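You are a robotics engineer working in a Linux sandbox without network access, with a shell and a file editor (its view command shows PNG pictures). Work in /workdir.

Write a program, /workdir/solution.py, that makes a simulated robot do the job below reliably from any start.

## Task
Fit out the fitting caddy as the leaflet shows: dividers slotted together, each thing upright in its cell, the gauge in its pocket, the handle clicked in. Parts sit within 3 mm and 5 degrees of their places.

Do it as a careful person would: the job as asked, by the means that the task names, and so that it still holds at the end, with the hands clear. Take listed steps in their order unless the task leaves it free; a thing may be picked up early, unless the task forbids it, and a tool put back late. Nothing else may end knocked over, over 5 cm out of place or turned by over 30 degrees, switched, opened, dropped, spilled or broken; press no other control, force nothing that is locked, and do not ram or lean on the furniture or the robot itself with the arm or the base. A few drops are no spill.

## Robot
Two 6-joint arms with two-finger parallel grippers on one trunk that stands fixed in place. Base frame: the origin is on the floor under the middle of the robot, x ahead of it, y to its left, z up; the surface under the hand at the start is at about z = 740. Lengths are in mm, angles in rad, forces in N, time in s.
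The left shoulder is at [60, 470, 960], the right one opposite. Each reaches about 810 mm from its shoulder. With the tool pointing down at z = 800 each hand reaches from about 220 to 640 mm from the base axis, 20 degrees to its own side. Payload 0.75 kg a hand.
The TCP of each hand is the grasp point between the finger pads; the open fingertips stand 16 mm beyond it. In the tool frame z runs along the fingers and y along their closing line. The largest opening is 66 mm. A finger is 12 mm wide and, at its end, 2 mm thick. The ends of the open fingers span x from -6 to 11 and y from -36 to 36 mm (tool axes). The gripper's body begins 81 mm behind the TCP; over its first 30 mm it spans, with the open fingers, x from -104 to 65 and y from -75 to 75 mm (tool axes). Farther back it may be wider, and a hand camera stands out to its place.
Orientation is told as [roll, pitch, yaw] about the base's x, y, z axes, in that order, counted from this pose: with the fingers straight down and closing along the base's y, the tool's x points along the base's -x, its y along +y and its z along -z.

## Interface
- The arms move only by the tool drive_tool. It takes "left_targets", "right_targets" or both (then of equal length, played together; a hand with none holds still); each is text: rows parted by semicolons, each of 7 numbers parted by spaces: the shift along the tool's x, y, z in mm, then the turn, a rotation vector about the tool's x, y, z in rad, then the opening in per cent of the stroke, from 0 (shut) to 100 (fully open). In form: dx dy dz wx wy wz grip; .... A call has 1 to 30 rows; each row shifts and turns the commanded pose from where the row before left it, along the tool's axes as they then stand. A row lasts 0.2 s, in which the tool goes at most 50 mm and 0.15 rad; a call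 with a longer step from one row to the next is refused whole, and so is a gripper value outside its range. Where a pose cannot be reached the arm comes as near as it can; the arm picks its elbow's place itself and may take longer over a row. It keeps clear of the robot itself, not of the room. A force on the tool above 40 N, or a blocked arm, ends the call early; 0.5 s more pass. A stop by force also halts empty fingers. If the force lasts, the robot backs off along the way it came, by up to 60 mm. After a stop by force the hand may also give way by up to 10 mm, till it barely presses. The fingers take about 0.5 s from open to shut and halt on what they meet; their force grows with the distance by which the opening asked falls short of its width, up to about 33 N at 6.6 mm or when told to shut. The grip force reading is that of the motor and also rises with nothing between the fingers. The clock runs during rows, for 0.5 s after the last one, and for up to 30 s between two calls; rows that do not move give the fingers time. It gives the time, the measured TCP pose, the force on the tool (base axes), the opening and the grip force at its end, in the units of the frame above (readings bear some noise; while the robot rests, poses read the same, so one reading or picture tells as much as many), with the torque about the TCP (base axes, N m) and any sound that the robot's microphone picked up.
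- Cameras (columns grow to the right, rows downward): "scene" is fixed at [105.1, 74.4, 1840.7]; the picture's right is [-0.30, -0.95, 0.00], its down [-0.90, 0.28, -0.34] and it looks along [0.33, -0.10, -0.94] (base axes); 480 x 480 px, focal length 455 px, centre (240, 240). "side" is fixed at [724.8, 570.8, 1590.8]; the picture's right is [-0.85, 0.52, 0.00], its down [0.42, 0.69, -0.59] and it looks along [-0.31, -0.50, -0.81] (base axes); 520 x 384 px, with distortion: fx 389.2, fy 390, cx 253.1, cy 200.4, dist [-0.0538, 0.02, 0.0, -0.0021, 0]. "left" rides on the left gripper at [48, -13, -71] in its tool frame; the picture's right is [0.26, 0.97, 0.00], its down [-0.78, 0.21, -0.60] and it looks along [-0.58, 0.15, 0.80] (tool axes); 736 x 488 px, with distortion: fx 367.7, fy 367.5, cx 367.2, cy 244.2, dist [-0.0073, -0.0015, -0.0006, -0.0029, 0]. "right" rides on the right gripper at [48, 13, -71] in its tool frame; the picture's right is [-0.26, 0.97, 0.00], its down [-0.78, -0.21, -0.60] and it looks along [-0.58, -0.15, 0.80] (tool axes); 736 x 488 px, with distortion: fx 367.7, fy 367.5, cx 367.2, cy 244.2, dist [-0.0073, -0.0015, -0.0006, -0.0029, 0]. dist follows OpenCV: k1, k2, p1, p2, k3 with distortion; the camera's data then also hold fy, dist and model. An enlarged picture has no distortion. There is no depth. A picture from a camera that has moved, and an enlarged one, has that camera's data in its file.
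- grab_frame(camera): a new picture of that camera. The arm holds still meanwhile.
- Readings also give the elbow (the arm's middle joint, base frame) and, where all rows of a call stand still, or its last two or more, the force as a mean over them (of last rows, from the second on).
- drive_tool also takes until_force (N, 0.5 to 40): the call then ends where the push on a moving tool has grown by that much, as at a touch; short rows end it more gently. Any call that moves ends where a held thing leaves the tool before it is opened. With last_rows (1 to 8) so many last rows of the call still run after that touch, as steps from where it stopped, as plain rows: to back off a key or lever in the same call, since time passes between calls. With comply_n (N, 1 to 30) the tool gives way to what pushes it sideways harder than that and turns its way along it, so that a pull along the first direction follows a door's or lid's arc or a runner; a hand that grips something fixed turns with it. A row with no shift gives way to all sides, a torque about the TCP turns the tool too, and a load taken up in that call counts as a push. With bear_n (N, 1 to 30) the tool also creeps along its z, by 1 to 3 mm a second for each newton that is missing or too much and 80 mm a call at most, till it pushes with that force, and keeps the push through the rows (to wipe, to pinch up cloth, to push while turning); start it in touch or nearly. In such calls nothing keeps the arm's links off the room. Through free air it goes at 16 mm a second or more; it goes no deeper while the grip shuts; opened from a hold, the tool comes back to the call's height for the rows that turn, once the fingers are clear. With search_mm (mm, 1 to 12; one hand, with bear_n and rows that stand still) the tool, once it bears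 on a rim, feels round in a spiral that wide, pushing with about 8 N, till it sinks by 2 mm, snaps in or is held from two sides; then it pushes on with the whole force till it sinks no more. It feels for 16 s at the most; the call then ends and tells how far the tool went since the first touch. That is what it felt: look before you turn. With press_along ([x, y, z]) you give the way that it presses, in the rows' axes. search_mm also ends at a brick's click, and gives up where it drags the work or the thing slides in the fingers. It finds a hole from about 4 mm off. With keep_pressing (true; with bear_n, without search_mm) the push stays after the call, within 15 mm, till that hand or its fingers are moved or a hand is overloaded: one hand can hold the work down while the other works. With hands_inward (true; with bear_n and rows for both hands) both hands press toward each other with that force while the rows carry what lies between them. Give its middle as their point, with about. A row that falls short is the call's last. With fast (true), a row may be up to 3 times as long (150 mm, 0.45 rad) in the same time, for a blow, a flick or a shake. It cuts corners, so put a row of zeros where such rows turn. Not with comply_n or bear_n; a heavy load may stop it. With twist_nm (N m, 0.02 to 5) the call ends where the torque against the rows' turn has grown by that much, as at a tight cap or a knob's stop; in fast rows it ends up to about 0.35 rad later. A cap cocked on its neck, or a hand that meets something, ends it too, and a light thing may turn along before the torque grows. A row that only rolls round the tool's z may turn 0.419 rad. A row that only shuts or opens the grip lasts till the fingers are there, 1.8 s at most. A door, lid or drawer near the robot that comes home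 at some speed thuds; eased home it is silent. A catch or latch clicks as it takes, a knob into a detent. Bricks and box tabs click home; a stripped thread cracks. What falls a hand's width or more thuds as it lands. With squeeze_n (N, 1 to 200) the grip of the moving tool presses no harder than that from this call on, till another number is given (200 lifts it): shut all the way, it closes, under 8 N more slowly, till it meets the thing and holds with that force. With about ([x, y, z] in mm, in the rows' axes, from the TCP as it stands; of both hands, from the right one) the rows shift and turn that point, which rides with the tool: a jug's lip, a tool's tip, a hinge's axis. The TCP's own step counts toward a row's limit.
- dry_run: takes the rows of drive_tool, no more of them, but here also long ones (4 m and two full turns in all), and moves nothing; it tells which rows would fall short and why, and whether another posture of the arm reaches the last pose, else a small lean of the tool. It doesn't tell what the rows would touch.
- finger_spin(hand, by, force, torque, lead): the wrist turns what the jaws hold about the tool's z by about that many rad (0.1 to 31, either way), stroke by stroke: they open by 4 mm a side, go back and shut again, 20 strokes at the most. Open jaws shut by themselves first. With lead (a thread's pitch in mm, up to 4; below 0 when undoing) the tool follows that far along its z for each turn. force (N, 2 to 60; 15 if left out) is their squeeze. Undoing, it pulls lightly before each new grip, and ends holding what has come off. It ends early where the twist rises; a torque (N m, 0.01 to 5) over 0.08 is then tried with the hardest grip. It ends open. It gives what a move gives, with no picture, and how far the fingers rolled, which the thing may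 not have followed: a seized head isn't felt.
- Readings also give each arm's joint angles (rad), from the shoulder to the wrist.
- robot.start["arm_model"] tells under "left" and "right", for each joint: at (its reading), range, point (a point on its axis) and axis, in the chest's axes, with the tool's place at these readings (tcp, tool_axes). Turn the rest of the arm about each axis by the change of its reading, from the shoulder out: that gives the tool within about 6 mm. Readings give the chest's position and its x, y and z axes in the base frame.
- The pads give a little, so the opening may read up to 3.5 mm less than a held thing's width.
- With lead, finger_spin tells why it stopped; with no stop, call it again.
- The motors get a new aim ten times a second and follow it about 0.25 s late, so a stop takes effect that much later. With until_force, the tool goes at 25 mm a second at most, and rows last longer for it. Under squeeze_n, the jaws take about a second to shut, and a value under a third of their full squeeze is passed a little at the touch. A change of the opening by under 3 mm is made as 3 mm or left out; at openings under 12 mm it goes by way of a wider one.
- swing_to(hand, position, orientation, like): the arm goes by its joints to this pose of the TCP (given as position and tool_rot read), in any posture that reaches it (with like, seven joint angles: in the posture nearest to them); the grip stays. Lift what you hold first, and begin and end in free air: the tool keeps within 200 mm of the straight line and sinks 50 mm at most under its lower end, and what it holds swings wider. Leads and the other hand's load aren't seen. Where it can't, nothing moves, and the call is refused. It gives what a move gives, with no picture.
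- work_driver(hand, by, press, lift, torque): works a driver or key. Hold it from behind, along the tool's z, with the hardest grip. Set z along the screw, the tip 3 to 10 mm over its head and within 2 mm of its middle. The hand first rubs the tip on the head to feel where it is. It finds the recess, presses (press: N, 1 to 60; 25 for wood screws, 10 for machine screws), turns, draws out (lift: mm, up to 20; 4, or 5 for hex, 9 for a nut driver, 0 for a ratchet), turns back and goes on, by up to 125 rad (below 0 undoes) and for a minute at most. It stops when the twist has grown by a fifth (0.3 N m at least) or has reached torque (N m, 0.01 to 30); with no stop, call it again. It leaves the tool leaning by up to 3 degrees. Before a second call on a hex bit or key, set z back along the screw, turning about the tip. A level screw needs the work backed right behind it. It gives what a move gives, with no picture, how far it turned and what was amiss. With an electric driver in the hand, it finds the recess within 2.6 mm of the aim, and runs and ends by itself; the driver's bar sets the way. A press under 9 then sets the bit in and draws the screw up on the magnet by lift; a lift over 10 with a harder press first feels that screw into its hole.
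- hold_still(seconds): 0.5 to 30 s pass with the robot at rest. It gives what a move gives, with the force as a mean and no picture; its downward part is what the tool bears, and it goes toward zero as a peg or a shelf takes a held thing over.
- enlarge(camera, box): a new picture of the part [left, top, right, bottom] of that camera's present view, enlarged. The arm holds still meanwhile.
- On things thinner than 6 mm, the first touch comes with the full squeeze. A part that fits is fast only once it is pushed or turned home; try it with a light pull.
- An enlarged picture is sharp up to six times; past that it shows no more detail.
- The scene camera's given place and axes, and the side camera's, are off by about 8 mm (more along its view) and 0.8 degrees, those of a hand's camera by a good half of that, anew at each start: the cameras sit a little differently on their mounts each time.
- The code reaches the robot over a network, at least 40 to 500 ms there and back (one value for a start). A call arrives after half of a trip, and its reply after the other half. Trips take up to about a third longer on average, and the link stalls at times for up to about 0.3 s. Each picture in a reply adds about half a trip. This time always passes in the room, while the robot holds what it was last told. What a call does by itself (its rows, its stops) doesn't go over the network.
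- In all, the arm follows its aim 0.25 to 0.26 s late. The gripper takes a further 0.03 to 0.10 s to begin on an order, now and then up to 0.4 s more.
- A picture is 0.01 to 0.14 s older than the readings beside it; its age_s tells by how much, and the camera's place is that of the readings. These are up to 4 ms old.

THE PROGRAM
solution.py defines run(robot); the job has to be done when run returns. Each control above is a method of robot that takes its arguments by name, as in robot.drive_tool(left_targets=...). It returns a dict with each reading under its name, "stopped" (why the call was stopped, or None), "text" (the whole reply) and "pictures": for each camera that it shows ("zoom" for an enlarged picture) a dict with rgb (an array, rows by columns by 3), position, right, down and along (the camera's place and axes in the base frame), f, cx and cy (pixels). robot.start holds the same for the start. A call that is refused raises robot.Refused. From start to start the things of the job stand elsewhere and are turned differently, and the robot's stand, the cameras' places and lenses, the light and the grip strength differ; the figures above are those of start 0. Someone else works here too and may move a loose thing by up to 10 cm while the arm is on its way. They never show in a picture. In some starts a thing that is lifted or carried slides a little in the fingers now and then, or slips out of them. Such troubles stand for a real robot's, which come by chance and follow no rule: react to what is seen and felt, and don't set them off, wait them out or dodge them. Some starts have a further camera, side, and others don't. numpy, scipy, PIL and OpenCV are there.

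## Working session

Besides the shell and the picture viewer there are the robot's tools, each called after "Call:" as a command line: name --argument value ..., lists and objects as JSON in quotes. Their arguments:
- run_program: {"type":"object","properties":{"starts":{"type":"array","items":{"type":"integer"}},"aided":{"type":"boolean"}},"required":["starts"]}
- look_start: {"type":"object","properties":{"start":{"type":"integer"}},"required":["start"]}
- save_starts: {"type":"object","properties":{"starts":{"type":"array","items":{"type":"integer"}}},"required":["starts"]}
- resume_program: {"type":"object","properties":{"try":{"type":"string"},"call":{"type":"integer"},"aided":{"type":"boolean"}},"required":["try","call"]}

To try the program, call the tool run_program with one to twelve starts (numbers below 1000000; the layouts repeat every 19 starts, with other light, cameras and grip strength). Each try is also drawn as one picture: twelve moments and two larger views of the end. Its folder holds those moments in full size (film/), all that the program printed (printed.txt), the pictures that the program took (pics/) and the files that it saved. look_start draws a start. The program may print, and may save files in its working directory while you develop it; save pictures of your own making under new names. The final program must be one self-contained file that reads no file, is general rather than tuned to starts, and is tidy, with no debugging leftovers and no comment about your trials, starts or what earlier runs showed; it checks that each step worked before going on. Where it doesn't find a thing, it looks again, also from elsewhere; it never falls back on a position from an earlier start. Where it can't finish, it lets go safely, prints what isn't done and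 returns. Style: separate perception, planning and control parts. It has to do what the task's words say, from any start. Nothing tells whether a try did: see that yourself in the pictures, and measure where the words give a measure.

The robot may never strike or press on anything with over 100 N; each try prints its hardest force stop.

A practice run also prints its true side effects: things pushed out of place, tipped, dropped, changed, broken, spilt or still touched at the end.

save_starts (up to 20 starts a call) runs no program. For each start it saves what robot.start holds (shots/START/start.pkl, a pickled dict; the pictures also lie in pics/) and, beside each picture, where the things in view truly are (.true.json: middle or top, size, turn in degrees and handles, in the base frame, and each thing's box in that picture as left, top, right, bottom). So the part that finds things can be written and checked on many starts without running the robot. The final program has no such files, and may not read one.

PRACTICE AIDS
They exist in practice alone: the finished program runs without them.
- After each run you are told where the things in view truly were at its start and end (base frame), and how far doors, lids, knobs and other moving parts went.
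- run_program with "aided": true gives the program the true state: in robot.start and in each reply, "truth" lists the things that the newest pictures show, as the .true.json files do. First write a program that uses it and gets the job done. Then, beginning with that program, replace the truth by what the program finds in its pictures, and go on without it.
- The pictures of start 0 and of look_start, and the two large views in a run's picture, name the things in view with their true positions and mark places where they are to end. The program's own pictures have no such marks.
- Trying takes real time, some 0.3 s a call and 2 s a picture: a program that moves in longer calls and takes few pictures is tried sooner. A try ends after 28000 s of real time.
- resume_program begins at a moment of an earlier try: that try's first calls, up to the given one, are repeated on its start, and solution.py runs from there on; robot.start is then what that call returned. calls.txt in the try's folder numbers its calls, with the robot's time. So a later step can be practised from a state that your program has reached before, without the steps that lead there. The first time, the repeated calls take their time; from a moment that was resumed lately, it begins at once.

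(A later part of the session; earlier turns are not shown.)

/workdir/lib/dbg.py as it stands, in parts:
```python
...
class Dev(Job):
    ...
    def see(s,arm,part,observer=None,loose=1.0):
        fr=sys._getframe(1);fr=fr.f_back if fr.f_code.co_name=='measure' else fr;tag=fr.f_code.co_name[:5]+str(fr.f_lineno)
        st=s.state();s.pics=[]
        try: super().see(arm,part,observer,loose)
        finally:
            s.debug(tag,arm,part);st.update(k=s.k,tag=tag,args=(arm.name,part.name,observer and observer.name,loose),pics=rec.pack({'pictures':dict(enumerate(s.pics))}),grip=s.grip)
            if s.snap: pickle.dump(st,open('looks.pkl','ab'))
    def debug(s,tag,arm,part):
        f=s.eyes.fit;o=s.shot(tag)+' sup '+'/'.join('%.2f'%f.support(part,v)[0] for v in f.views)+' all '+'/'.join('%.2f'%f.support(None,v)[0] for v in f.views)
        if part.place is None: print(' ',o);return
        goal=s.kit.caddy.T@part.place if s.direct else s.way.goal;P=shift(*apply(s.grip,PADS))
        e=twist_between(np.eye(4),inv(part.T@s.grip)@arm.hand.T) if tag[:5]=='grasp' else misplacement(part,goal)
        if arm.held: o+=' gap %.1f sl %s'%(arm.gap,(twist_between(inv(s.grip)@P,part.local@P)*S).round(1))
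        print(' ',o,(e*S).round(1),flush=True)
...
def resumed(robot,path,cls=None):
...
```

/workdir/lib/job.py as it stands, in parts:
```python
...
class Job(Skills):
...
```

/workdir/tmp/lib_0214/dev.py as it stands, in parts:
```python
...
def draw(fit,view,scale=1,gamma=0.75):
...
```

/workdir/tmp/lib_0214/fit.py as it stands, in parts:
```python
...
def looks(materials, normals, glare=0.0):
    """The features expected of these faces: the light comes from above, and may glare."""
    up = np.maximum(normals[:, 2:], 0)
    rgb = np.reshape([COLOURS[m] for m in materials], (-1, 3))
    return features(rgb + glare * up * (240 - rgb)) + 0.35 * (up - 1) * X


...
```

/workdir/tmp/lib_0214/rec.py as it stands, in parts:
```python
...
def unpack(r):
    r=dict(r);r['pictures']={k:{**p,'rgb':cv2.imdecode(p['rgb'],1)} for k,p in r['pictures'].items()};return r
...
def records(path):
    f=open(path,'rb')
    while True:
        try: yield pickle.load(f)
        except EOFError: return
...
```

View /workdir/runs/023_start0/close.png

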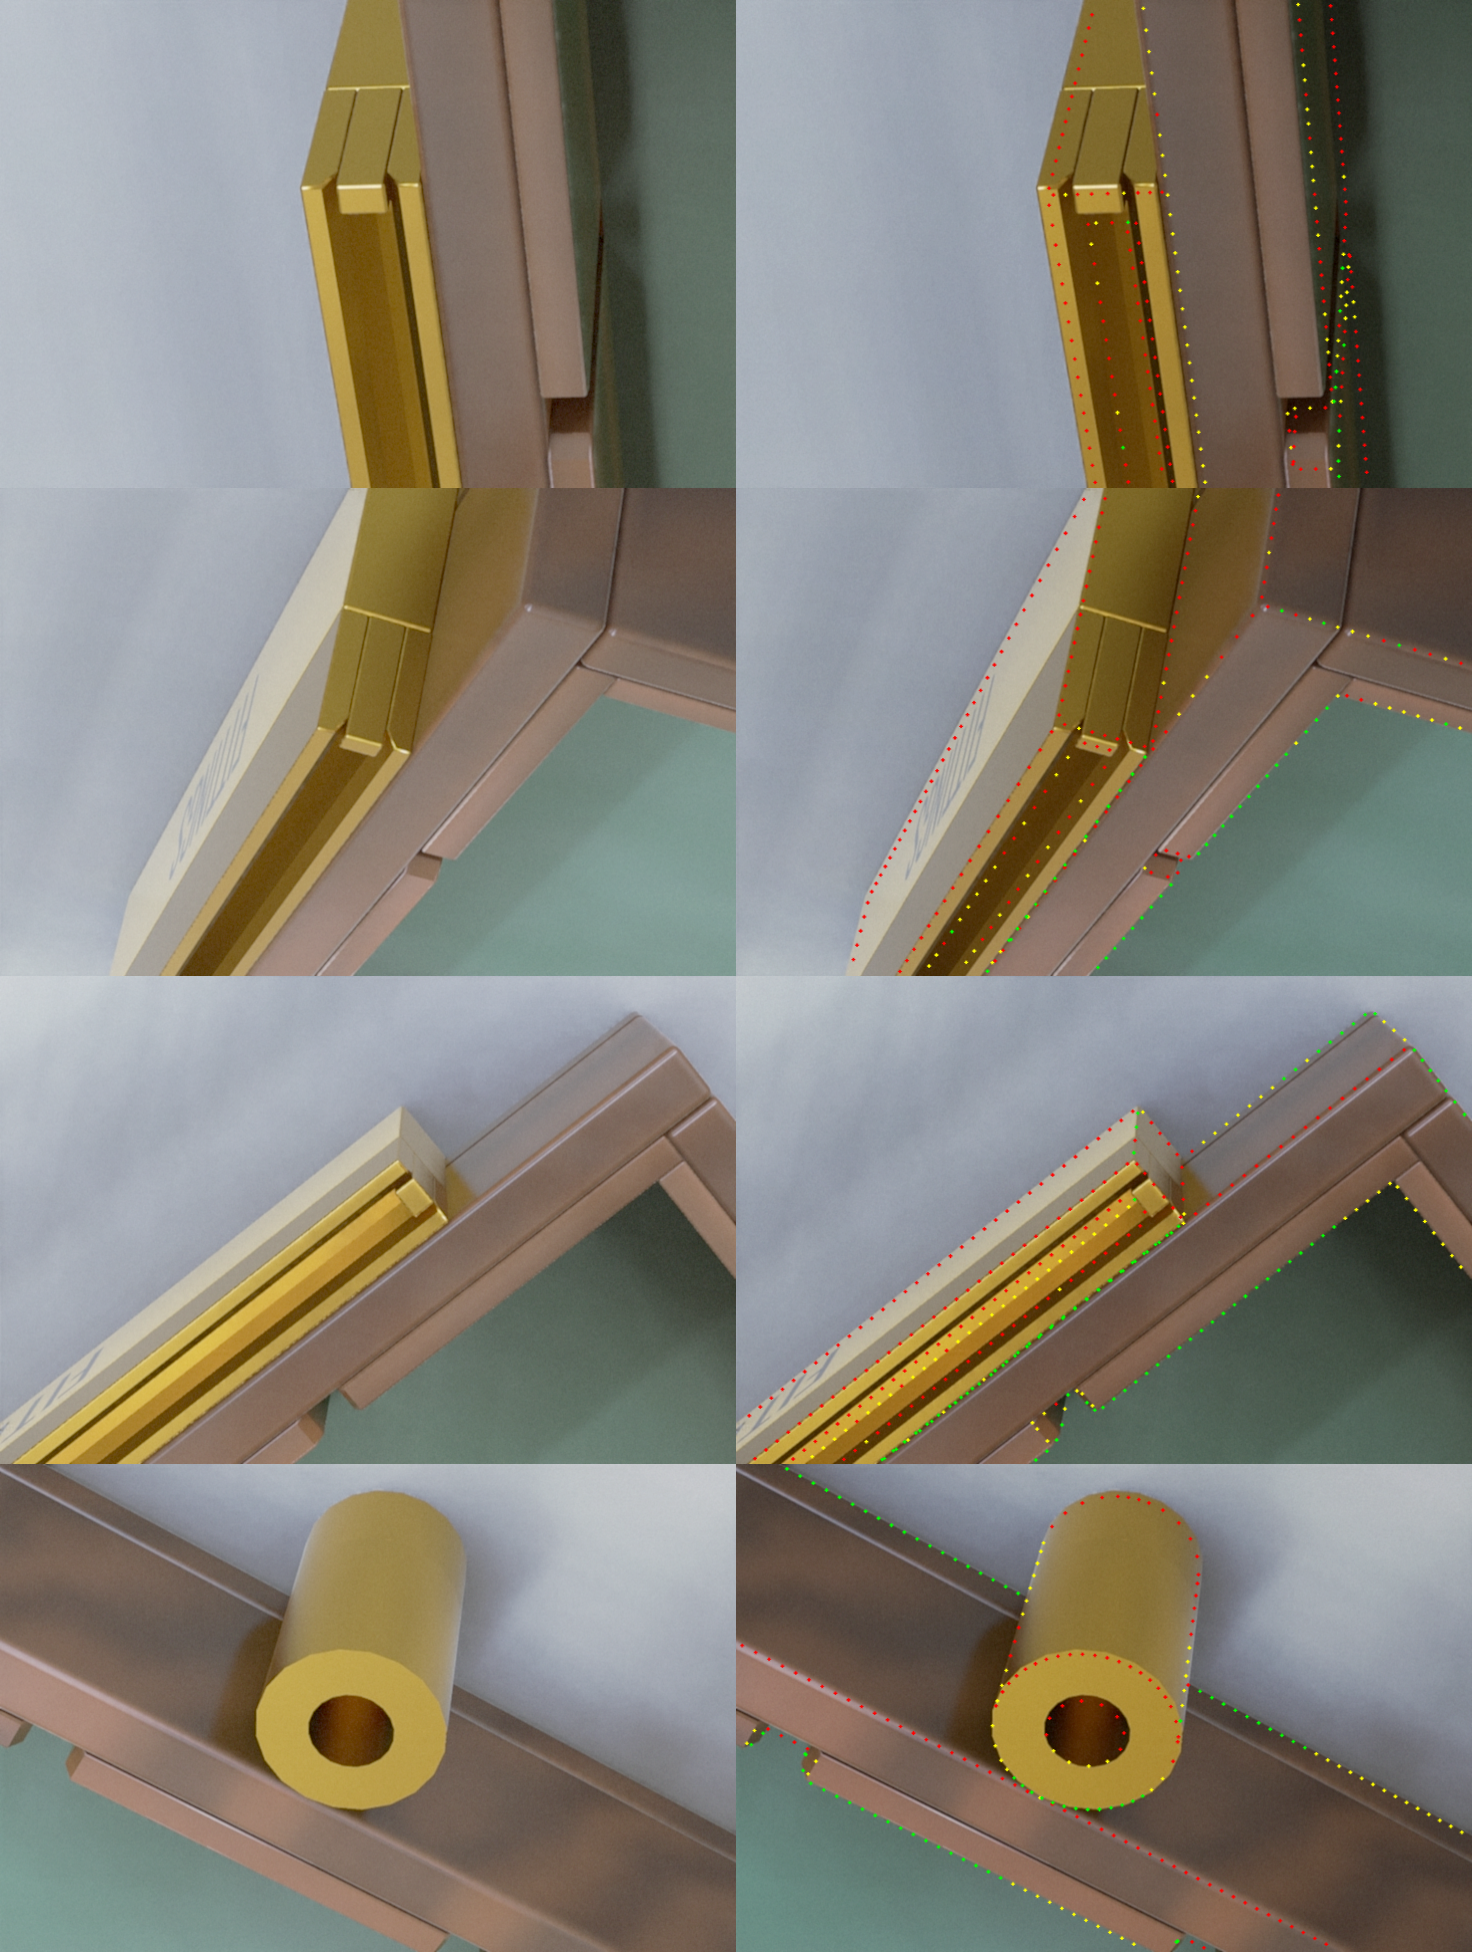

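```bash
cd /workdir; ls runs/022_start0 | head -50; ls runs/023_start0; cat solution.py; cat tmp/sd.py tmp/raw.py tmp/collect.py tmp/t_cad.py; grep -n "gauge" runs/022_start0/printed.txt | head
```

```text
calls.txt
dbg
film
film.png
looks.pkl
pics
printed.txt
rec.pkl
solution.py
state_1109.pkl
state_414.pkl
state_456.pkl
state_642.pkl
state_671.pkl
state_736.pkl
state_766.pkl
state_855.pkl
state_890.pkl
calls.txt
close.png
dbg
film
film.png
pics
printed.txt
rec.pkl
solution.py
state_31.pkl
import sys;sys.path.insert(0,'/workdir/lib')
from dbg import *
def run(robot):
    J=Dev(robot);J.survey();K=J.kit;a=J.arms[0];out=[]
    for tgt,az,el,d in (((-70,-93,33),75,50,190),((-70,-93,33),100,25,230),((-70,-93,33),130,75,190),((-124,0,35),110,55,190)):
        p=apply(K.caddy.T,tgt);q=J.planner.aimed(a,p,az*DEG,el*DEG,d)
        if a.kinematics.ease(q)<0.05 or J.planner.hand_room(a,a.hand_at(q),66,J.planner.obstacles(a),0)<15: print('skip',tgt,az);continue
        J.travel(a,q);J.see(a,K.caddy)
        v=J.eyes.view('left',p+np.array([[22,22,10],[-22,-22,-10],[22,-22,0],[-22,22,0]]))
        f=Fit([v],[K.caddy],[K.caddy],{});f.lay_out([v],[K.caddy],14)
        for e in f.edges: e.search(5)
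        out.append(np.hstack([cv2.resize(i,(736,488)) for i in ((255*(v.rgb[...,::-1]/255.)**.6).astype(np.uint8),draw(f,v))]))
    cv2.imwrite('close.png',np.vstack(out));J.save()
    print('\n'*1200)
import sys,cv2,numpy as np
d=sys.argv[1];ims=[cv2.imread('%s/dbg/%03d.jpg'%(d,k)) for k in eval(sys.argv[2])];w=max(i.shape[1] for i in ims)
ims=[np.pad(i,[[0,0],[0,w-i.shape[1]],[0,0]]) for i in ims]
s=float(sys.argv[3]) if len(sys.argv)>3 else 1
c=int(sys.argv[4]) if len(sys.argv)>4 else 1
ims+=[0*ims[0]]*(-len(ims)%c)
cv2.imwrite('tmp/a.png',cv2.resize(np.vstack([np.hstack(ims[i:i+c]) for i in range(0,len(ims),c)]),None,fx=s,fy=s,interpolation=cv2.INTER_AREA))
import sys;sys.path.insert(0,'/workdir/lib')
import rec,cv2,numpy as np
def raws(d,calls,off=0):
    out={}
    for i,(n,k,r) in enumerate(rec.records(f'/workdir/runs/{d}/rec.pkl')):
        if i+off in calls and not isinstance(r,str) and r['pictures']:
            out[i+off]=list(rec.unpack(r)['pictures'].values())[0]
    return out
if __name__=='__main__':
    c=eval(sys.argv[2]);o=raws(sys.argv[1],c,int(sys.argv[3]));cols=int(sys.argv[4]);g=float(sys.argv[5]) if len(sys.argv)>5 else .7
    ims=[cv2.resize((255*(o[k]['rgb'][...,::-1]/255.)**g).astype(np.uint8),(736,488)) for k in c if k in o];ims+=[0*ims[0]]*(-len(ims)%cols)
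    cv2.imwrite('/workdir/tmp/a.png',np.vstack([np.hstack(ims[i:i+cols]) for i in range(0,len(ims),cols)]));print([(k,o[k]['rgb'].shape) for k in o])
"""replay pieces of a run to make looks.pkl: run offset state..."""
import sys,os;sys.path[:0]=['/workdir/lib','/workdir/tmp']
from dbg import *
d,off=sys.argv[1],int(sys.argv[2]);os.chdir('/workdir/runs/'+d)
for path,name in eval(sys.argv[3]):
    n=int(path.split('_')[-1][:-4]);R=rec.Replay('rec.pkl')
    for _ in range(n-off): next(R.it)
    J=resumed(R,path);J.k=n;J.shot=lambda tag,J=J:(setattr(J,'k',J.robot.n),'#%d %s'%(J.robot.n,tag))[1]
    p=[p for p in J.kit.steps if p.name==name][0]
    try:
        J.eyes.glance();J.move_part(p)
    except (Trouble,rec.End) as e: print('END',e)
import sys;sys.path.insert(0,'tmp')
from snap import *
par=dict(tt=34,pz0=0,t1=34.4,t2=35,t3=35,yo=98,y1=95,y2=91,xo=79,xi=76,sr=9.8,st=35.8,sb=0,hr=4.1,sx=124,cx=102,cy=76,rim=36,fl=6,oy=88,ll=105.5,sl=79.5,dh=28,seam=20)
def build(p,b):
    if b.name.startswith('long'): return divider_solids(p['ll'],SHORT_SLOTS,0,13.7,p['dh'])
    if b.name.startswith('short'): return divider_solids(p['sl'],LONG_SLOTS,p['dh'],14.3,0)
    if b.name!='caddy': return None
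    o=p['oy'];R=p['rim'];F=p['fl']
    so=[box((-106,106),(-80,80),(0,F),'felt',drawn=False)]
    for s in(-1,1):
        so+=[box((-114,114),(s*80,s*o),(0,R),'walnut'),box((s*106,s*114),(-80,80),(0,R),'walnut'),
          box((s*p['xi'],s*p['xo']),(-p['y1'],-p['y2']),(p['seam'],p['t3']),'brass'),*lathe([(p['sr'],p['sb']),(p['sr'],p['st'])],'brass',s*p['sx']),disc(p['hr'],p['st']+.02,'hole',s*p['sx'])]
        so+=[Block(t,'walnut') for t in comb(106,(s*p['cy'],s*80),F,p['tt'],SHORT_SLOTS)]+[Block(t[:,[1,0,2]],'walnut') for t in comb(p['cy'],(s*p['cx'],s*106),F,p['tt'],LONG_SLOTS)]
    x=(-p['xo'],p['xo'])
    return so+[box(x,(-p['yo'],-o),(p['pz0'],p['seam']),'brass'),box(x,(-p['yo'],-p['y1']),(p['seam'],p['t1']),'brass'),box(x,(-p['y2'],-o),(p['seam'],p['t2']),'brass')]
fits=[]
for d in('runs/017_start19','runs/017_start22','runs/017_start25'):
  for s in looks_of(d):
    if len(s['views'])==2 and s['tag'].split()[0] in('hover','left','first') and s['k']<36:
        K,H,V=rebuild(s);T=[K.caddy]+[b for b in K.dividers if b.parent is not K.rack]
        free={H['left']:spread(2,.7),H['right']:spread(3,.7)}
        for b in T[1:]: free[b]=spread(.6,.4)
        for b in T: b.set_solids(build(par,b))
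        f=Fit(V,T,K.parts+list(H.values()),free).refine((3,2));fits.append(f)
print(len(fits),np.mean([f.support()[0] for f in fits]))
keys=[k for k in par if k!='seam']
for blur in(2,1.5,1.2,1.2):
    print(shape_step(fits,build,par,keys,1.5,blur));print(np.mean([f.support()[0] for f in fits]))
for f in fits: f.refine()
ims=[draw(f,f.views[0],2)[:420] for f in fits[8:32:6]]
mont(ims,'tmp/a.png',1,.8,range(4))
143:gauge left direct cost 2.5 lean 0 x 0 cpu 1081 t 2935
174:Trying again: the gauge is not where it should be.
196:arm.Trouble: the gauge is not where it should be
238:arm.Trouble: the gauge has left the fingers
```

```bash
cd /workdir; cat > tmp/relook.py <<'E'
"""rerun recorded looks offline: RUN "filter(st)" [cols]"""
import sys,os;sys.path[:0]=['/workdir/lib','/workdir/tmp']
from dbg import *
def snaps(d): return rec.records(f'/workdir/runs/{d}/looks.pkl')
def setup(st):
    st=dict(st,start=os.path.abspath(st['start']));J=resumed(None,st);pics=list(rec.unpack(st['pics'])['pictures'].values())
    J.link.picture=lambda *a:pics.pop(0);J.grip=st['grip'];J.k=st['k']
    by={b.name:b for b in J.kit.parts+J.arms};a,p,o,l=st['args'];return J,by[a],by[p],by.get(o),l
def relook(st,show=True):
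    J,a,p,o,l=setup(st);ok='';t=time.process_time();J.shot=lambda tag:'#%d %s'%(st['k'],tag)
    try: Job.see(J,a,p,o,l)
    except Trouble: ok='FAIL '
    if show: J.debug(ok+st['tag']+' %.1fs'%(time.process_time()-t),a,p)
    return J
if __name__=='__main__':
    ims=[]
    for st in snaps(sys.argv[1]):
        k,name,tag=st['k'],st['args'][1],st['tag']
        if eval(sys.argv[2]):
            J=relook(st);f=J.eyes.fit;im=np.hstack([cv2.resize(draw(f,v),(736,488)) for v in f.views]);ims.append(np.pad(im,[[0,0],[0,1472-im.shape[1]],[0,0]]))
    cv2.imwrite('/workdir/tmp/a.png',np.vstack(ims[-4:]))
E
python - <<'E'
import sys;sys.path[:0]=['/workdir/lib','/workdir/tmp']
from relook import *
for st in snaps('022_start0'): print(st['k'],st['tag'],st['args'],st['start'],st['reading']['left_finger_gap'])
E
sed -n 140,178p runs/022_start0/printed.txt; grep -h -A8 -i gauge shots/0/pics/*scene*.true.json | head -30
```

```text
419 grasp58 ('right', 'purple reel', None, 1.0) /workdir/runs/020_start0/rec.pkl 65.5
424 grasp65 ('right', 'purple reel', None, 0.6) /workdir/runs/020_start0/rec.pkl 65.5
425 grasp65 ('right', 'purple reel', None, 0.6) /workdir/runs/020_start0/rec.pkl 65.5
426 grasp65 ('right', 'purple reel', None, 0.6) /workdir/runs/020_start0/rec.pkl 65.5
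433 set_d126 ('right', 'purple reel', 'left', 2.0) /workdir/runs/020_start0/rec.pkl 65.5
439 set_d131 ('right', 'purple reel', 'left', 1.0) /workdir/runs/020_start0/rec.pkl 65.5
444 set_d136 ('right', 'purple reel', 'left', 1.0) /workdir/runs/020_start0/rec.pkl 65.5
452 set_d136 ('right', 'purple reel', 'left', 1.0) /workdir/runs/020_start0/rec.pkl 65.5
456 set_d144 ('right', 'purple reel', 'left', 1.0) /workdir/runs/020_start0/rec.pkl 65.5
459 grasp58 ('right', 'needle case', None, 1.0) /workdir/runs/020_start0/rec.pkl 65.5
464 grasp65 ('right', 'needle case', None, 0.6) /workdir/runs/020_start0/rec.pkl 65.5
467 grasp65 ('right', 'needle case', None, 0.6) /workdir/runs/020_start0/rec.pkl 65.5
468 grasp65 ('right', 'needle case', None, 0.6) /workdir/runs/020_start0/rec.pkl 65.5
475 set_d126 ('right', 'needle case', 'left', 2.0) /workdir/runs/020_start0/rec.pkl 65.5
482 set_d131 ('right', 'needle case', 'left', 1.0) /workdir/runs/020_start0/rec.pkl 65.5
646 grasp58 ('right', 'button pot', None, 1.0) /workdir/runs/020_start0/rec.pkl 65.5
650 grasp65 ('right', 'button pot', None, 0.6) /workdir/runs/020_start0/rec.pkl 65.5
658 set_d126 ('right', 'button pot', 'left', 2.0) /workdir/runs/020_start0/rec.pkl 65.5
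664 set_d131 ('right', 'button pot', 'left', 1.0) /workdir/runs/020_start0/rec.pkl 65.5
667 set_d136 ('right', 'button pot', 'left', 1.0) /workdir/runs/020_start0/rec.pkl 65.5
671 set_d144 ('right', 'button pot', 'left', 1.0) /workdir/runs/020_start0/rec.pkl 65.5
676 grasp58 ('right', 'pincushion', None, 1.0) /workdir/runs/020_start0/rec.pkl 65.5
681 grasp65 ('right', 'pincushion', None, 0.6) /workdir/runs/020_start0/rec.pkl 65.5
689 set_d126 ('right', 'pincushion', 'left', 2.0) /workdir/runs/020_start0/rec.pkl 65.5
695 set_d131 ('right', 'pincushion', 'left', 1.0) /workdir/runs/020_start0/rec.pkl 65.5
702 set_d136 ('right', 'pincushion', 'left', 1.0) /workdir/runs/020_start0/rec.pkl 65.5
710 set_d136 ('right', 'pincushion', 'left', 1.0) /workdir/runs/020_start0/rec.pkl 65.5
718 set_d136 ('right', 'pincushion', 'left', 1.0) /workdir/runs/020_start0/rec.pkl 65.5
726 set_d136 ('right', 'pincushion', 'left', 1.0) /workdir/runs/020_start0/rec.pkl 65.5
732 set_d136 ('right', 'pincushion', 'left', 1.0) /workdir/runs/020_start0/rec.pkl 65.5
736 set_d144 ('right', 'pincushion', 'left', 1.0) /workdir/runs/020_start0/rec.pkl 65.5
741 grasp58 ('right', 'yellow pot', None, 1.0) /workdir/runs/020_start0/rec.pkl 65.5
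745 grasp65 ('right', 'yellow pot', None, 0.6) /workdir/runs/020_start0/rec.pkl 65.5
752 set_d126 ('right', 'yellow pot', 'left', 2.0) /workdir/runs/020_start0/rec.pkl 65.5
759 set_d131 ('right', 'yellow pot', 'left', 1.0) /workdir/runs/020_start0/rec.pkl 65.5
762 set_d136 ('right', 'yellow pot', 'left', 1.0) /workdir/runs/020_start0/rec.pkl 65.5
766 set_d144 ('right', 'yellow pot', 'left', 1.0) /workdir/runs/020_start0/rec.pkl 65.5
860 grasp58 ('right', 'pin pot', None, 1.0) /workdir/runs/020_start0/rec.pkl 65.5
864 grasp65 ('right', 'pin pot', None, 0.6) /workdir/runs/020_start0/rec.pkl 65.5
873 set_d126 ('right', 'pin pot', 'left', 2.0) /workdir/runs/020_start0/rec.pkl 65.5
879 set_d131 ('right', 'pin pot', 'left', 1.0) /workdir/runs/020_start0/rec.pkl 65.5
886 set_d136 ('right', 'pin pot', 'left', 1.0) /workdir/runs/020_start0/rec.pkl 65.5
890 set_d144 ('right', 'pin pot', 'left', 1.0) /workdir/runs/020_start0/rec.pkl 65.5
1112 grasp58 ('left', 'gauge', None, 1.0) /workdir/runs/020_start0/rec.pkl 65.5
1119 grasp65 ('left', 'gauge', None, 0.6) /workdir/runs/020_start0/rec.pkl 34.5
1127 slot_166 ('left', 'gauge', 'right', 2.0) /workdir/runs/020_start0/rec.pkl 1.7
1132 slot_180 ('left', 'gauge', 'right', 1.0) /workdir/runs/020_start0/rec.pkl 1.7
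1135 slot_183 ('left', 'gauge', 'right', 1.0) /workdir/runs/020_start0/rec.pkl 1.7
1143 slot_180 ('left', 'gauge', 'right', 1.0) /workdir/runs/020_start0/rec.pkl 1.7
1150 slot_180 ('left', 'gauge', 'right', 1.0) /workdir/runs/020_start0/rec.pkl 1.7
1153 slot_183 ('left', 'gauge', 'right', 1.0) /workdir/runs/020_start0/rec.pkl 2.0
1161 slot_180 ('left', 'gauge', 'right', 1.0) /workdir/runs/020_start0/rec.pkl 1.7
1167 slot_180 ('left', 'gauge', 'right', 1.0) /workdir/runs/020_start0/rec.pkl 1.7
1170 slot_183 ('left', 'gauge', 'right', 1.0) /workdir/runs/020_start0/rec.pkl 1.7
1178 slot_180 ('left', 'gauge', 'right', 1.0) /workdir/runs/020_start0/rec.pkl 1.7
1185 slot_180 ('left', 'gauge', 'right', 1.0) /workdir/runs/020_start0/rec.pkl 1.7
1192 slot_180 ('left', 'gauge', 'right', 1.0) /workdir/runs/020_start0/rec.pkl 1.7
1195 slot_183 ('left', 'gauge', 'right', 1.0) /workdir/runs/020_start0/rec.pkl 2.0
1202 slot_180 ('left', 'gauge', 'right', 1.0) /workdir/runs/020_start0/rec.pkl 1.7
1205 slot_183 ('left', 'gauge', 'right', 1.0) /workdir/runs/020_start0/rec.pkl 1.7
1213 slot_180 ('left', 'gauge', 'right', 1.0) /workdir/runs/020_start0/rec.pkl 1.7
1218 slot_180 ('left', 'gauge', 'right', 1.0) /workdir/runs/020_start0/rec.pkl 1.7
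1221 slot_183 ('left', 'gauge', 'right', 1.0) /workdir/runs/020_start0/rec.pkl 2.0
1229 slot_180 ('left', 'gauge', 'right', 1.0) /workdir/runs/020_start0/rec.pkl 1.7
1232 slot_183 ('left', 'gauge', 'right', 1.0) /workdir/runs/020_start0/rec.pkl 2.0
1240 slot_180 ('left', 'gauge', 'right', 1.0) /workdir/runs/020_start0/rec.pkl 1.7
1243 slot_183 ('left', 'gauge', 'right', 1.0) /workdir/runs/020_start0/rec.pkl 1.7
1246 slot_180 ('left', 'gauge', 'right', 1.0) /workdir/runs/020_start0/rec.pkl 1.7
1253 slot_180 ('left', 'gauge', 'right', 1.0) /workdir/runs/020_start0/rec.pkl 1.7
1259 slot_180 ('left', 'gauge', 'right', 1.0) /workdir/runs/020_start0/rec.pkl 1.7
1262 slot_183 ('left', 'gauge', 'right', 1.0) /workdir/runs/020_start0/rec.pkl 2.0
1270 slot_180 ('left', 'gauge', 'right', 1.0) /workdir/runs/020_start0/rec.pkl 1.7
1273 slot_183 ('left', 'gauge', 'right', 1.0) /workdir/runs/020_start0/rec.pkl 1.7
REVIEW c1074
   missing needle case
  saved at call 1109
gauge left direct cost 2.5 lean 0 x 0 cpu 1081 t 2935
  #66 c1112 grasp58 sup 0.44 all 0.61 [ -0.7   4.8 -47.3   0.4   0.2   0.5]
  #67 c1119 grasp65 sup 0.58 all 0.67 [ 0.6  0.2 -0.9 -0.1  0.2 -1.1]
  #68 c1127 slot_166 sup 0.42/0.43 all 0.45/0.41 gap 1.7 sl [-0.9  0.1  0.7  0.3 -0.3 -0.3] [ 1.1 -0.1 60.5 -0.1 -3.5  0.3]
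  #69 c1132 slot_180 sup 0.58/0.47 all 0.44/0.42 gap 1.7 sl [-1.   0.  -0.   0.4 -0.3 -0.3] [ 2.   1.  26.7  0.4 -3.6  0. ]
  #70 c1135 slot_183 sup 0.60/0.26 all 0.42/0.41 gap 1.7 sl [-0.8  0.  -0.2  0.3  1.1 -0.3] [ 2.5  2.3 18.6  0.7 -2.9 -0. ]
  #71 c1143 slot_180 sup 0.54/0.42 all 0.43/0.41 gap 1.7 sl [-0.9 -0.1 -0.2  0.5  2.2 -0.3] [ 3.5  0.6 25.1  0.2 -2.6  0.1]
  #72 c1150 slot_180 sup 0.51/0.30 all 0.42/0.41 gap 1.7 sl [-0.8 -0.3  0.2  0.3  2.4 -0.1] [ 2.2 -0.1 25.4  0.2 -3.1 -0.3]
  #73 c1153 slot_183 sup 0.43/0.22 all 0.40/0.40 gap 2.0 sl [-0.4 -0.3  0.1  0.2  3.6  0.2] [ 3.   3.8 18.3  0.7 -3.1 -0.4]
  #74 c1161 slot_180 sup 0.55/0.26 all 0.42/0.42 gap 1.7 sl [-0.4 -0.4 -0.1  0.2  4.6  0.1] [ 0.6  0.9 24.3  0.  -2.4  0.4]
  #75 c1167 slot_180 sup 0.51/0.46 all 0.40/0.41 gap 1.7 sl [-0.4 -0.2  1.3  0.3  5.7 -0. ] [ 1.4  0.4 21.5  0.  -2.3 -0. ]
  #76 c1170 slot_183 sup 0.42/0.21 all 0.44/0.41 gap 1.7 sl [-0.2 -0.1  1.4  0.4  6.7  0.2] [ 3.1  4.4 17.3  0.6 -3.2 -0.5]
  #77 c1178 slot_180 sup 0.65/0.22 all 0.43/0.41 gap 1.7 sl [-0.2 -0.1  1.6  0.4  7.6  0.1] [ 0.6  1.5 24.   0.3 -2.3 -0. ]
  #78 c1185 slot_180 sup 0.53/0.45 all 0.42/0.42 gap 1.7 sl [-0.3 -0.1  1.6  0.4  8.6 -0.1] [-0.3  0.6 22.1 -0.  -2.1  0.3]
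  #79 c1192 slot_180 sup 0.53/0.43 all 0.42/0.41 gap 1.7 sl [-0.6 -0.1  1.8  0.4  9.2 -0.1] [ 1.7  0.2 22.4  0.1 -3.   0.3]
  #80 c1195 slot_183 sup 0.57/0.20 all 0.44/0.40 gap 2.0 sl [-0.5 -0.1  1.6  0.2 10.4 -0.2] [ 2.2  3.1 18.6  0.7 -2.9  0. ]
  #81 c1202 slot_180 sup 0.54/0.39 all 0.43/0.41 gap 1.7 sl [-0.7 -0.2  1.5  0.3 11.8 -0.2] [ 0.5  0.3 23.7  0.  -1.8  0. ]
  #82 c1205 slot_183 sup 0.51/0.26 all 0.41/0.40 gap 1.7 sl [-0.4 -0.3  1.4  1.6 13.6 -0.1] [ 1.1  3.2 17.1 -0.4 -1.9 -0.6]
  #83 c1213 slot_180 sup 0.51/0.38 all 0.43/0.41 gap 1.7 sl [-0.6 -0.1  1.8  0.5 15.  -0.3] [ 0.6 -0.7 23.3  0.5 -2.   0.9]
  #84 c1218 slot_180 sup 0.55/0.42 all 0.42/0.41 gap 1.7 sl [-0.9 -0.1  1.9  0.4 15.  -0.2] [ 1.8  0.5 22.5  0.1 -3.4 -0. ]
  #85 c1221 slot_183 sup 0.62/0.24 all 0.42/0.40 gap 2.0 sl [-0.7 -0.1  1.6  0.3 16.4 -0.2] [ 2.7  2.7 18.6  0.9 -2.7  0. ]
  #86 c1229 slot_180 sup 0.55/0.40 all 0.43/0.41 gap 1.7 sl [-0.9 -0.2  1.6  0.3 17.6 -0.2] [ 0.7  0.  24.3 -0.2 -2.2  0.3]
  #87 c1232 slot_183 sup 0.44/0.17 all 0.47/0.40 gap 2.0 sl [-0.5 -0.2  1.3  0.4 18.4 -0.1] [-0.1  3.8 19.   0.1 -3.3 -0.4]
  #88 c1240 slot_180 sup 0.52/0.25 all 0.42/0.41 gap 1.7 sl [-0.5 -0.1  1.5  0.4 19.6 -0. ] [ 1.4  0.  22.7  0.3 -2.2  0.1]
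  #89 c1243 slot_183 sup 0.44/0.16 all 0.41/0.40 gap 1.7 sl [-0.8 -0.6  1.4  2.1 19.8  0.2] [ 0.8  1.9 19.3 -1.4 -3.7 -0.4]
  #90 c1246 slot_180 sup 0.49/0.20 all 0.38/0.41 gap 1.7 sl [-0.9 -0.1  1.1  0.4 19.9  0.1] [ 1.2  2.  22.2  1.7 -3.2  0.5]
  #91 c1253 slot_180 sup 0.51/0.47 all 0.41/0.42 gap 1.7 sl [-0.7 -0.1  1.6  0.1 21.8 -0.1] [ 0.9  2.6 24.   0.9 -1.3  0.1]
  #92 c1259 slot_180 sup 0.53/0.42 all 0.41/0.41 gap 1.7 sl [-0.9 -0.2  1.6  0.2 22.8 -0.2] [ 1.5 -0.1 23.5  0.2 -2.3  0.3]
  #93 c1262 slot_183 sup 0.38/0.21 all 0.51/0.41 gap 2.0 sl [-0.9 -0.2  1.5  0.5 23.3 -0.3] [ 2.   4.1 19.9 -0.1 -3.5 -0.4]
  #94 c1270 slot_180 sup 0.49/0.38 all 0.42/0.41 gap 1.7 sl [-1.1 -0.2  1.6  0.2 25.1 -0.3] [ 1.  -0.2 23.3  0.4 -1.5 -0. ]
  #95 c1273 slot_183 sup 0.12/0.16 all 0.31/0.40 gap 1.7 sl [-1.1 -0.2  1.6  0.2 25.1 -0.3] [ 2.4  4.4 19.3  0.8 -4.  -0. ]
Trying again: the gauge is not where it should be.
REVIEW c1274
Traceback (most recent call last):
  File "/workdir/lib/job.py", line 286, in fit_part
    self.move_part(part)
{"time_s": 0.0, "things": [{"name": "fitting caddy", "centre": [378.0, -10.0, 758.0], "size": [268.0, 186.0, 36.0], "yaw": -90.0, "tilt": 0, "foot_top_z": [740.0, 776.0], "box": [192, 233, 291, 329]}, {"name": "long divider", "centre": [398.0, 337.0, 760.0], "size": [211.0, 4.0, 28.0], "yaw": -93.0, "tilt": 0, "foot_top_z": [746.0, 774.0], "box": [49, 308, 120, 328]}, {"name": "long divider", "centre": [523.0, 330.0, 760.0], "size": [211.0, 4.0, 28.0], "yaw": -93.0, "tilt": 0, "foot_top_z": [746.0, 774.0], "box": [44, 255, 132, 279]}, {"name": "short divider", "centre": [356.0, 340.0, 760.0], "size": [159.0, 4.0, 28.0], "yaw": -93.0, "tilt": 0, "foot_top_z": [746.0, 774.0], "box": [62, 330, 101, 343]}, {"name": "short divider", "centre": [440.0, 335.0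, 760.0], "size": [159.0, 4.0, 28.0], "yaw": -93.0, "tilt": 0, "foot_top_z": [746.0, 774.0], "box": [58, 290, 127, 309]}, {"name": "short divider", "centre": [482.0, 332.0, 760.0], "size": [159.0, 4.0, 28.0], "yaw": -93.0, "tilt": 0, "foot_top_z": [746.0, 774.0], "box": [56, 273, 124, 292]}, {"name": "hem gauge", "centre": [314.0, 342.0, 762.0], "size": [150.0, 3.0, 32.0], "yaw": -93.0, "tilt": 0, "foot_top_z": [746.0, 778.0], "box": [66, 343, 133, 360]}, {"name": "thread reel", "centre": [357.0, -408.0, 767.0], "size": [34.0, 34.0, 55.0], "yaw": -155.0, "tilt": 0, "foot_top_z": [740.0, 795.0], "box": [379, 234, 399, 254]}, {"name": "thread reel", "centre": [566.0, -157.0, 767.0], "size": [34.0, 34.0, 55.0], "yaw": -180.0, "tilt": 0, "foot_top_z": [740.0, 795.0], "box": [262, 188, 276, 209]}, {"name": "thread reel", "centre": [590.0, -393.0, 767.0], "size": [34.0, 34.0, 55.0], "yaw": -130.0, "tilt": 0, "foot_top_z": [740.0, 795.0]}, {"name": "thread reel", "centre": [293.0, -206.0, 767.0], "size": [34.0, 34.0, 55.0], "yaw": -24.0, "tilt": 0, "foot_top_z": [740.0, 795.0], "box": [314, 281, 332, 300]}, {"name": "thread reel", "centre": [597.0, -239.0, 767.0], "size": [34.0, 34.0, 55.0], "yaw": -169.0, "tilt": 0, "foot_top_z": [740.0, 795.0], "box": [287, 169, 302, 190]}, {"name": "thread reel", "centre": [587.0, -326.0, 767.0], "size": [34.0, 34.0, 55.0], "yaw": -128.0, "tilt": 0, "foot_top_z": [740.0, 795.0], "box": [318, 164, 334, 185]}, {"name": "needle case", "centre": [431.0, -409.0, 768.0], "size": [35.0, 35.0, 57.0], "yaw": -86.0, "tilt": 0, "foot_top_z": [740.0, 797.0], "box": [368, 208, 387, 227]}, {"name": "button pot", "centre": [450.0, -325.0, 764.0], "size": [38.0, 38.0, 48.0], "yaw": -141.0, "tilt": 0, "foot_top_z": [740.0, 788.0], "box": [335, 210, 352, 230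]}, {"name": "pincushion", "centre": [344.0, -333.0, 765.0], "size": [39.0, 39.0, 50.0], "yaw": 90.0, "tilt": 0, "foot_top_z": [740.0, 790.0], "box": [353, 250, 371, 267]}]}
```

```bash
cd /workdir; export OMP_NUM_THREADS=1; python tmp/relook.py 022_start0 "k in (1132,1135,1167,1170)"
```

```text
  #1132 slot_180 0.9s sup 0.59/0.48 all 0.44/0.42 gap 1.7 sl [-1.   0.   0.   0.4 -0.3 -0.3] [ 1.9  1.  26.6  0.4 -3.5 -0. ]
  #1135 slot_183 0.9s sup 0.60/0.24 all 0.42/0.41 gap 1.7 sl [-0.8  0.  -0.1  0.3  1.1 -0.3] [ 2.4  2.3 18.6  0.7 -2.9 -0.1]
  #1167 slot_180 1.0s sup 0.51/0.42 all 0.40/0.41 gap 1.7 sl [-0.3 -0.2  1.4  0.3  5.6  0. ] [ 1.3  0.4 21.5 -0.  -2.4 -0.1]
  #1170 slot_183 1.9s sup 0.42/0.21 all 0.45/0.40 gap 1.7 sl [-0.1 -0.1  1.5  0.4  6.8  0.2] [ 2.9  4.4 17.2  0.6 -3.2 -0.6]
```

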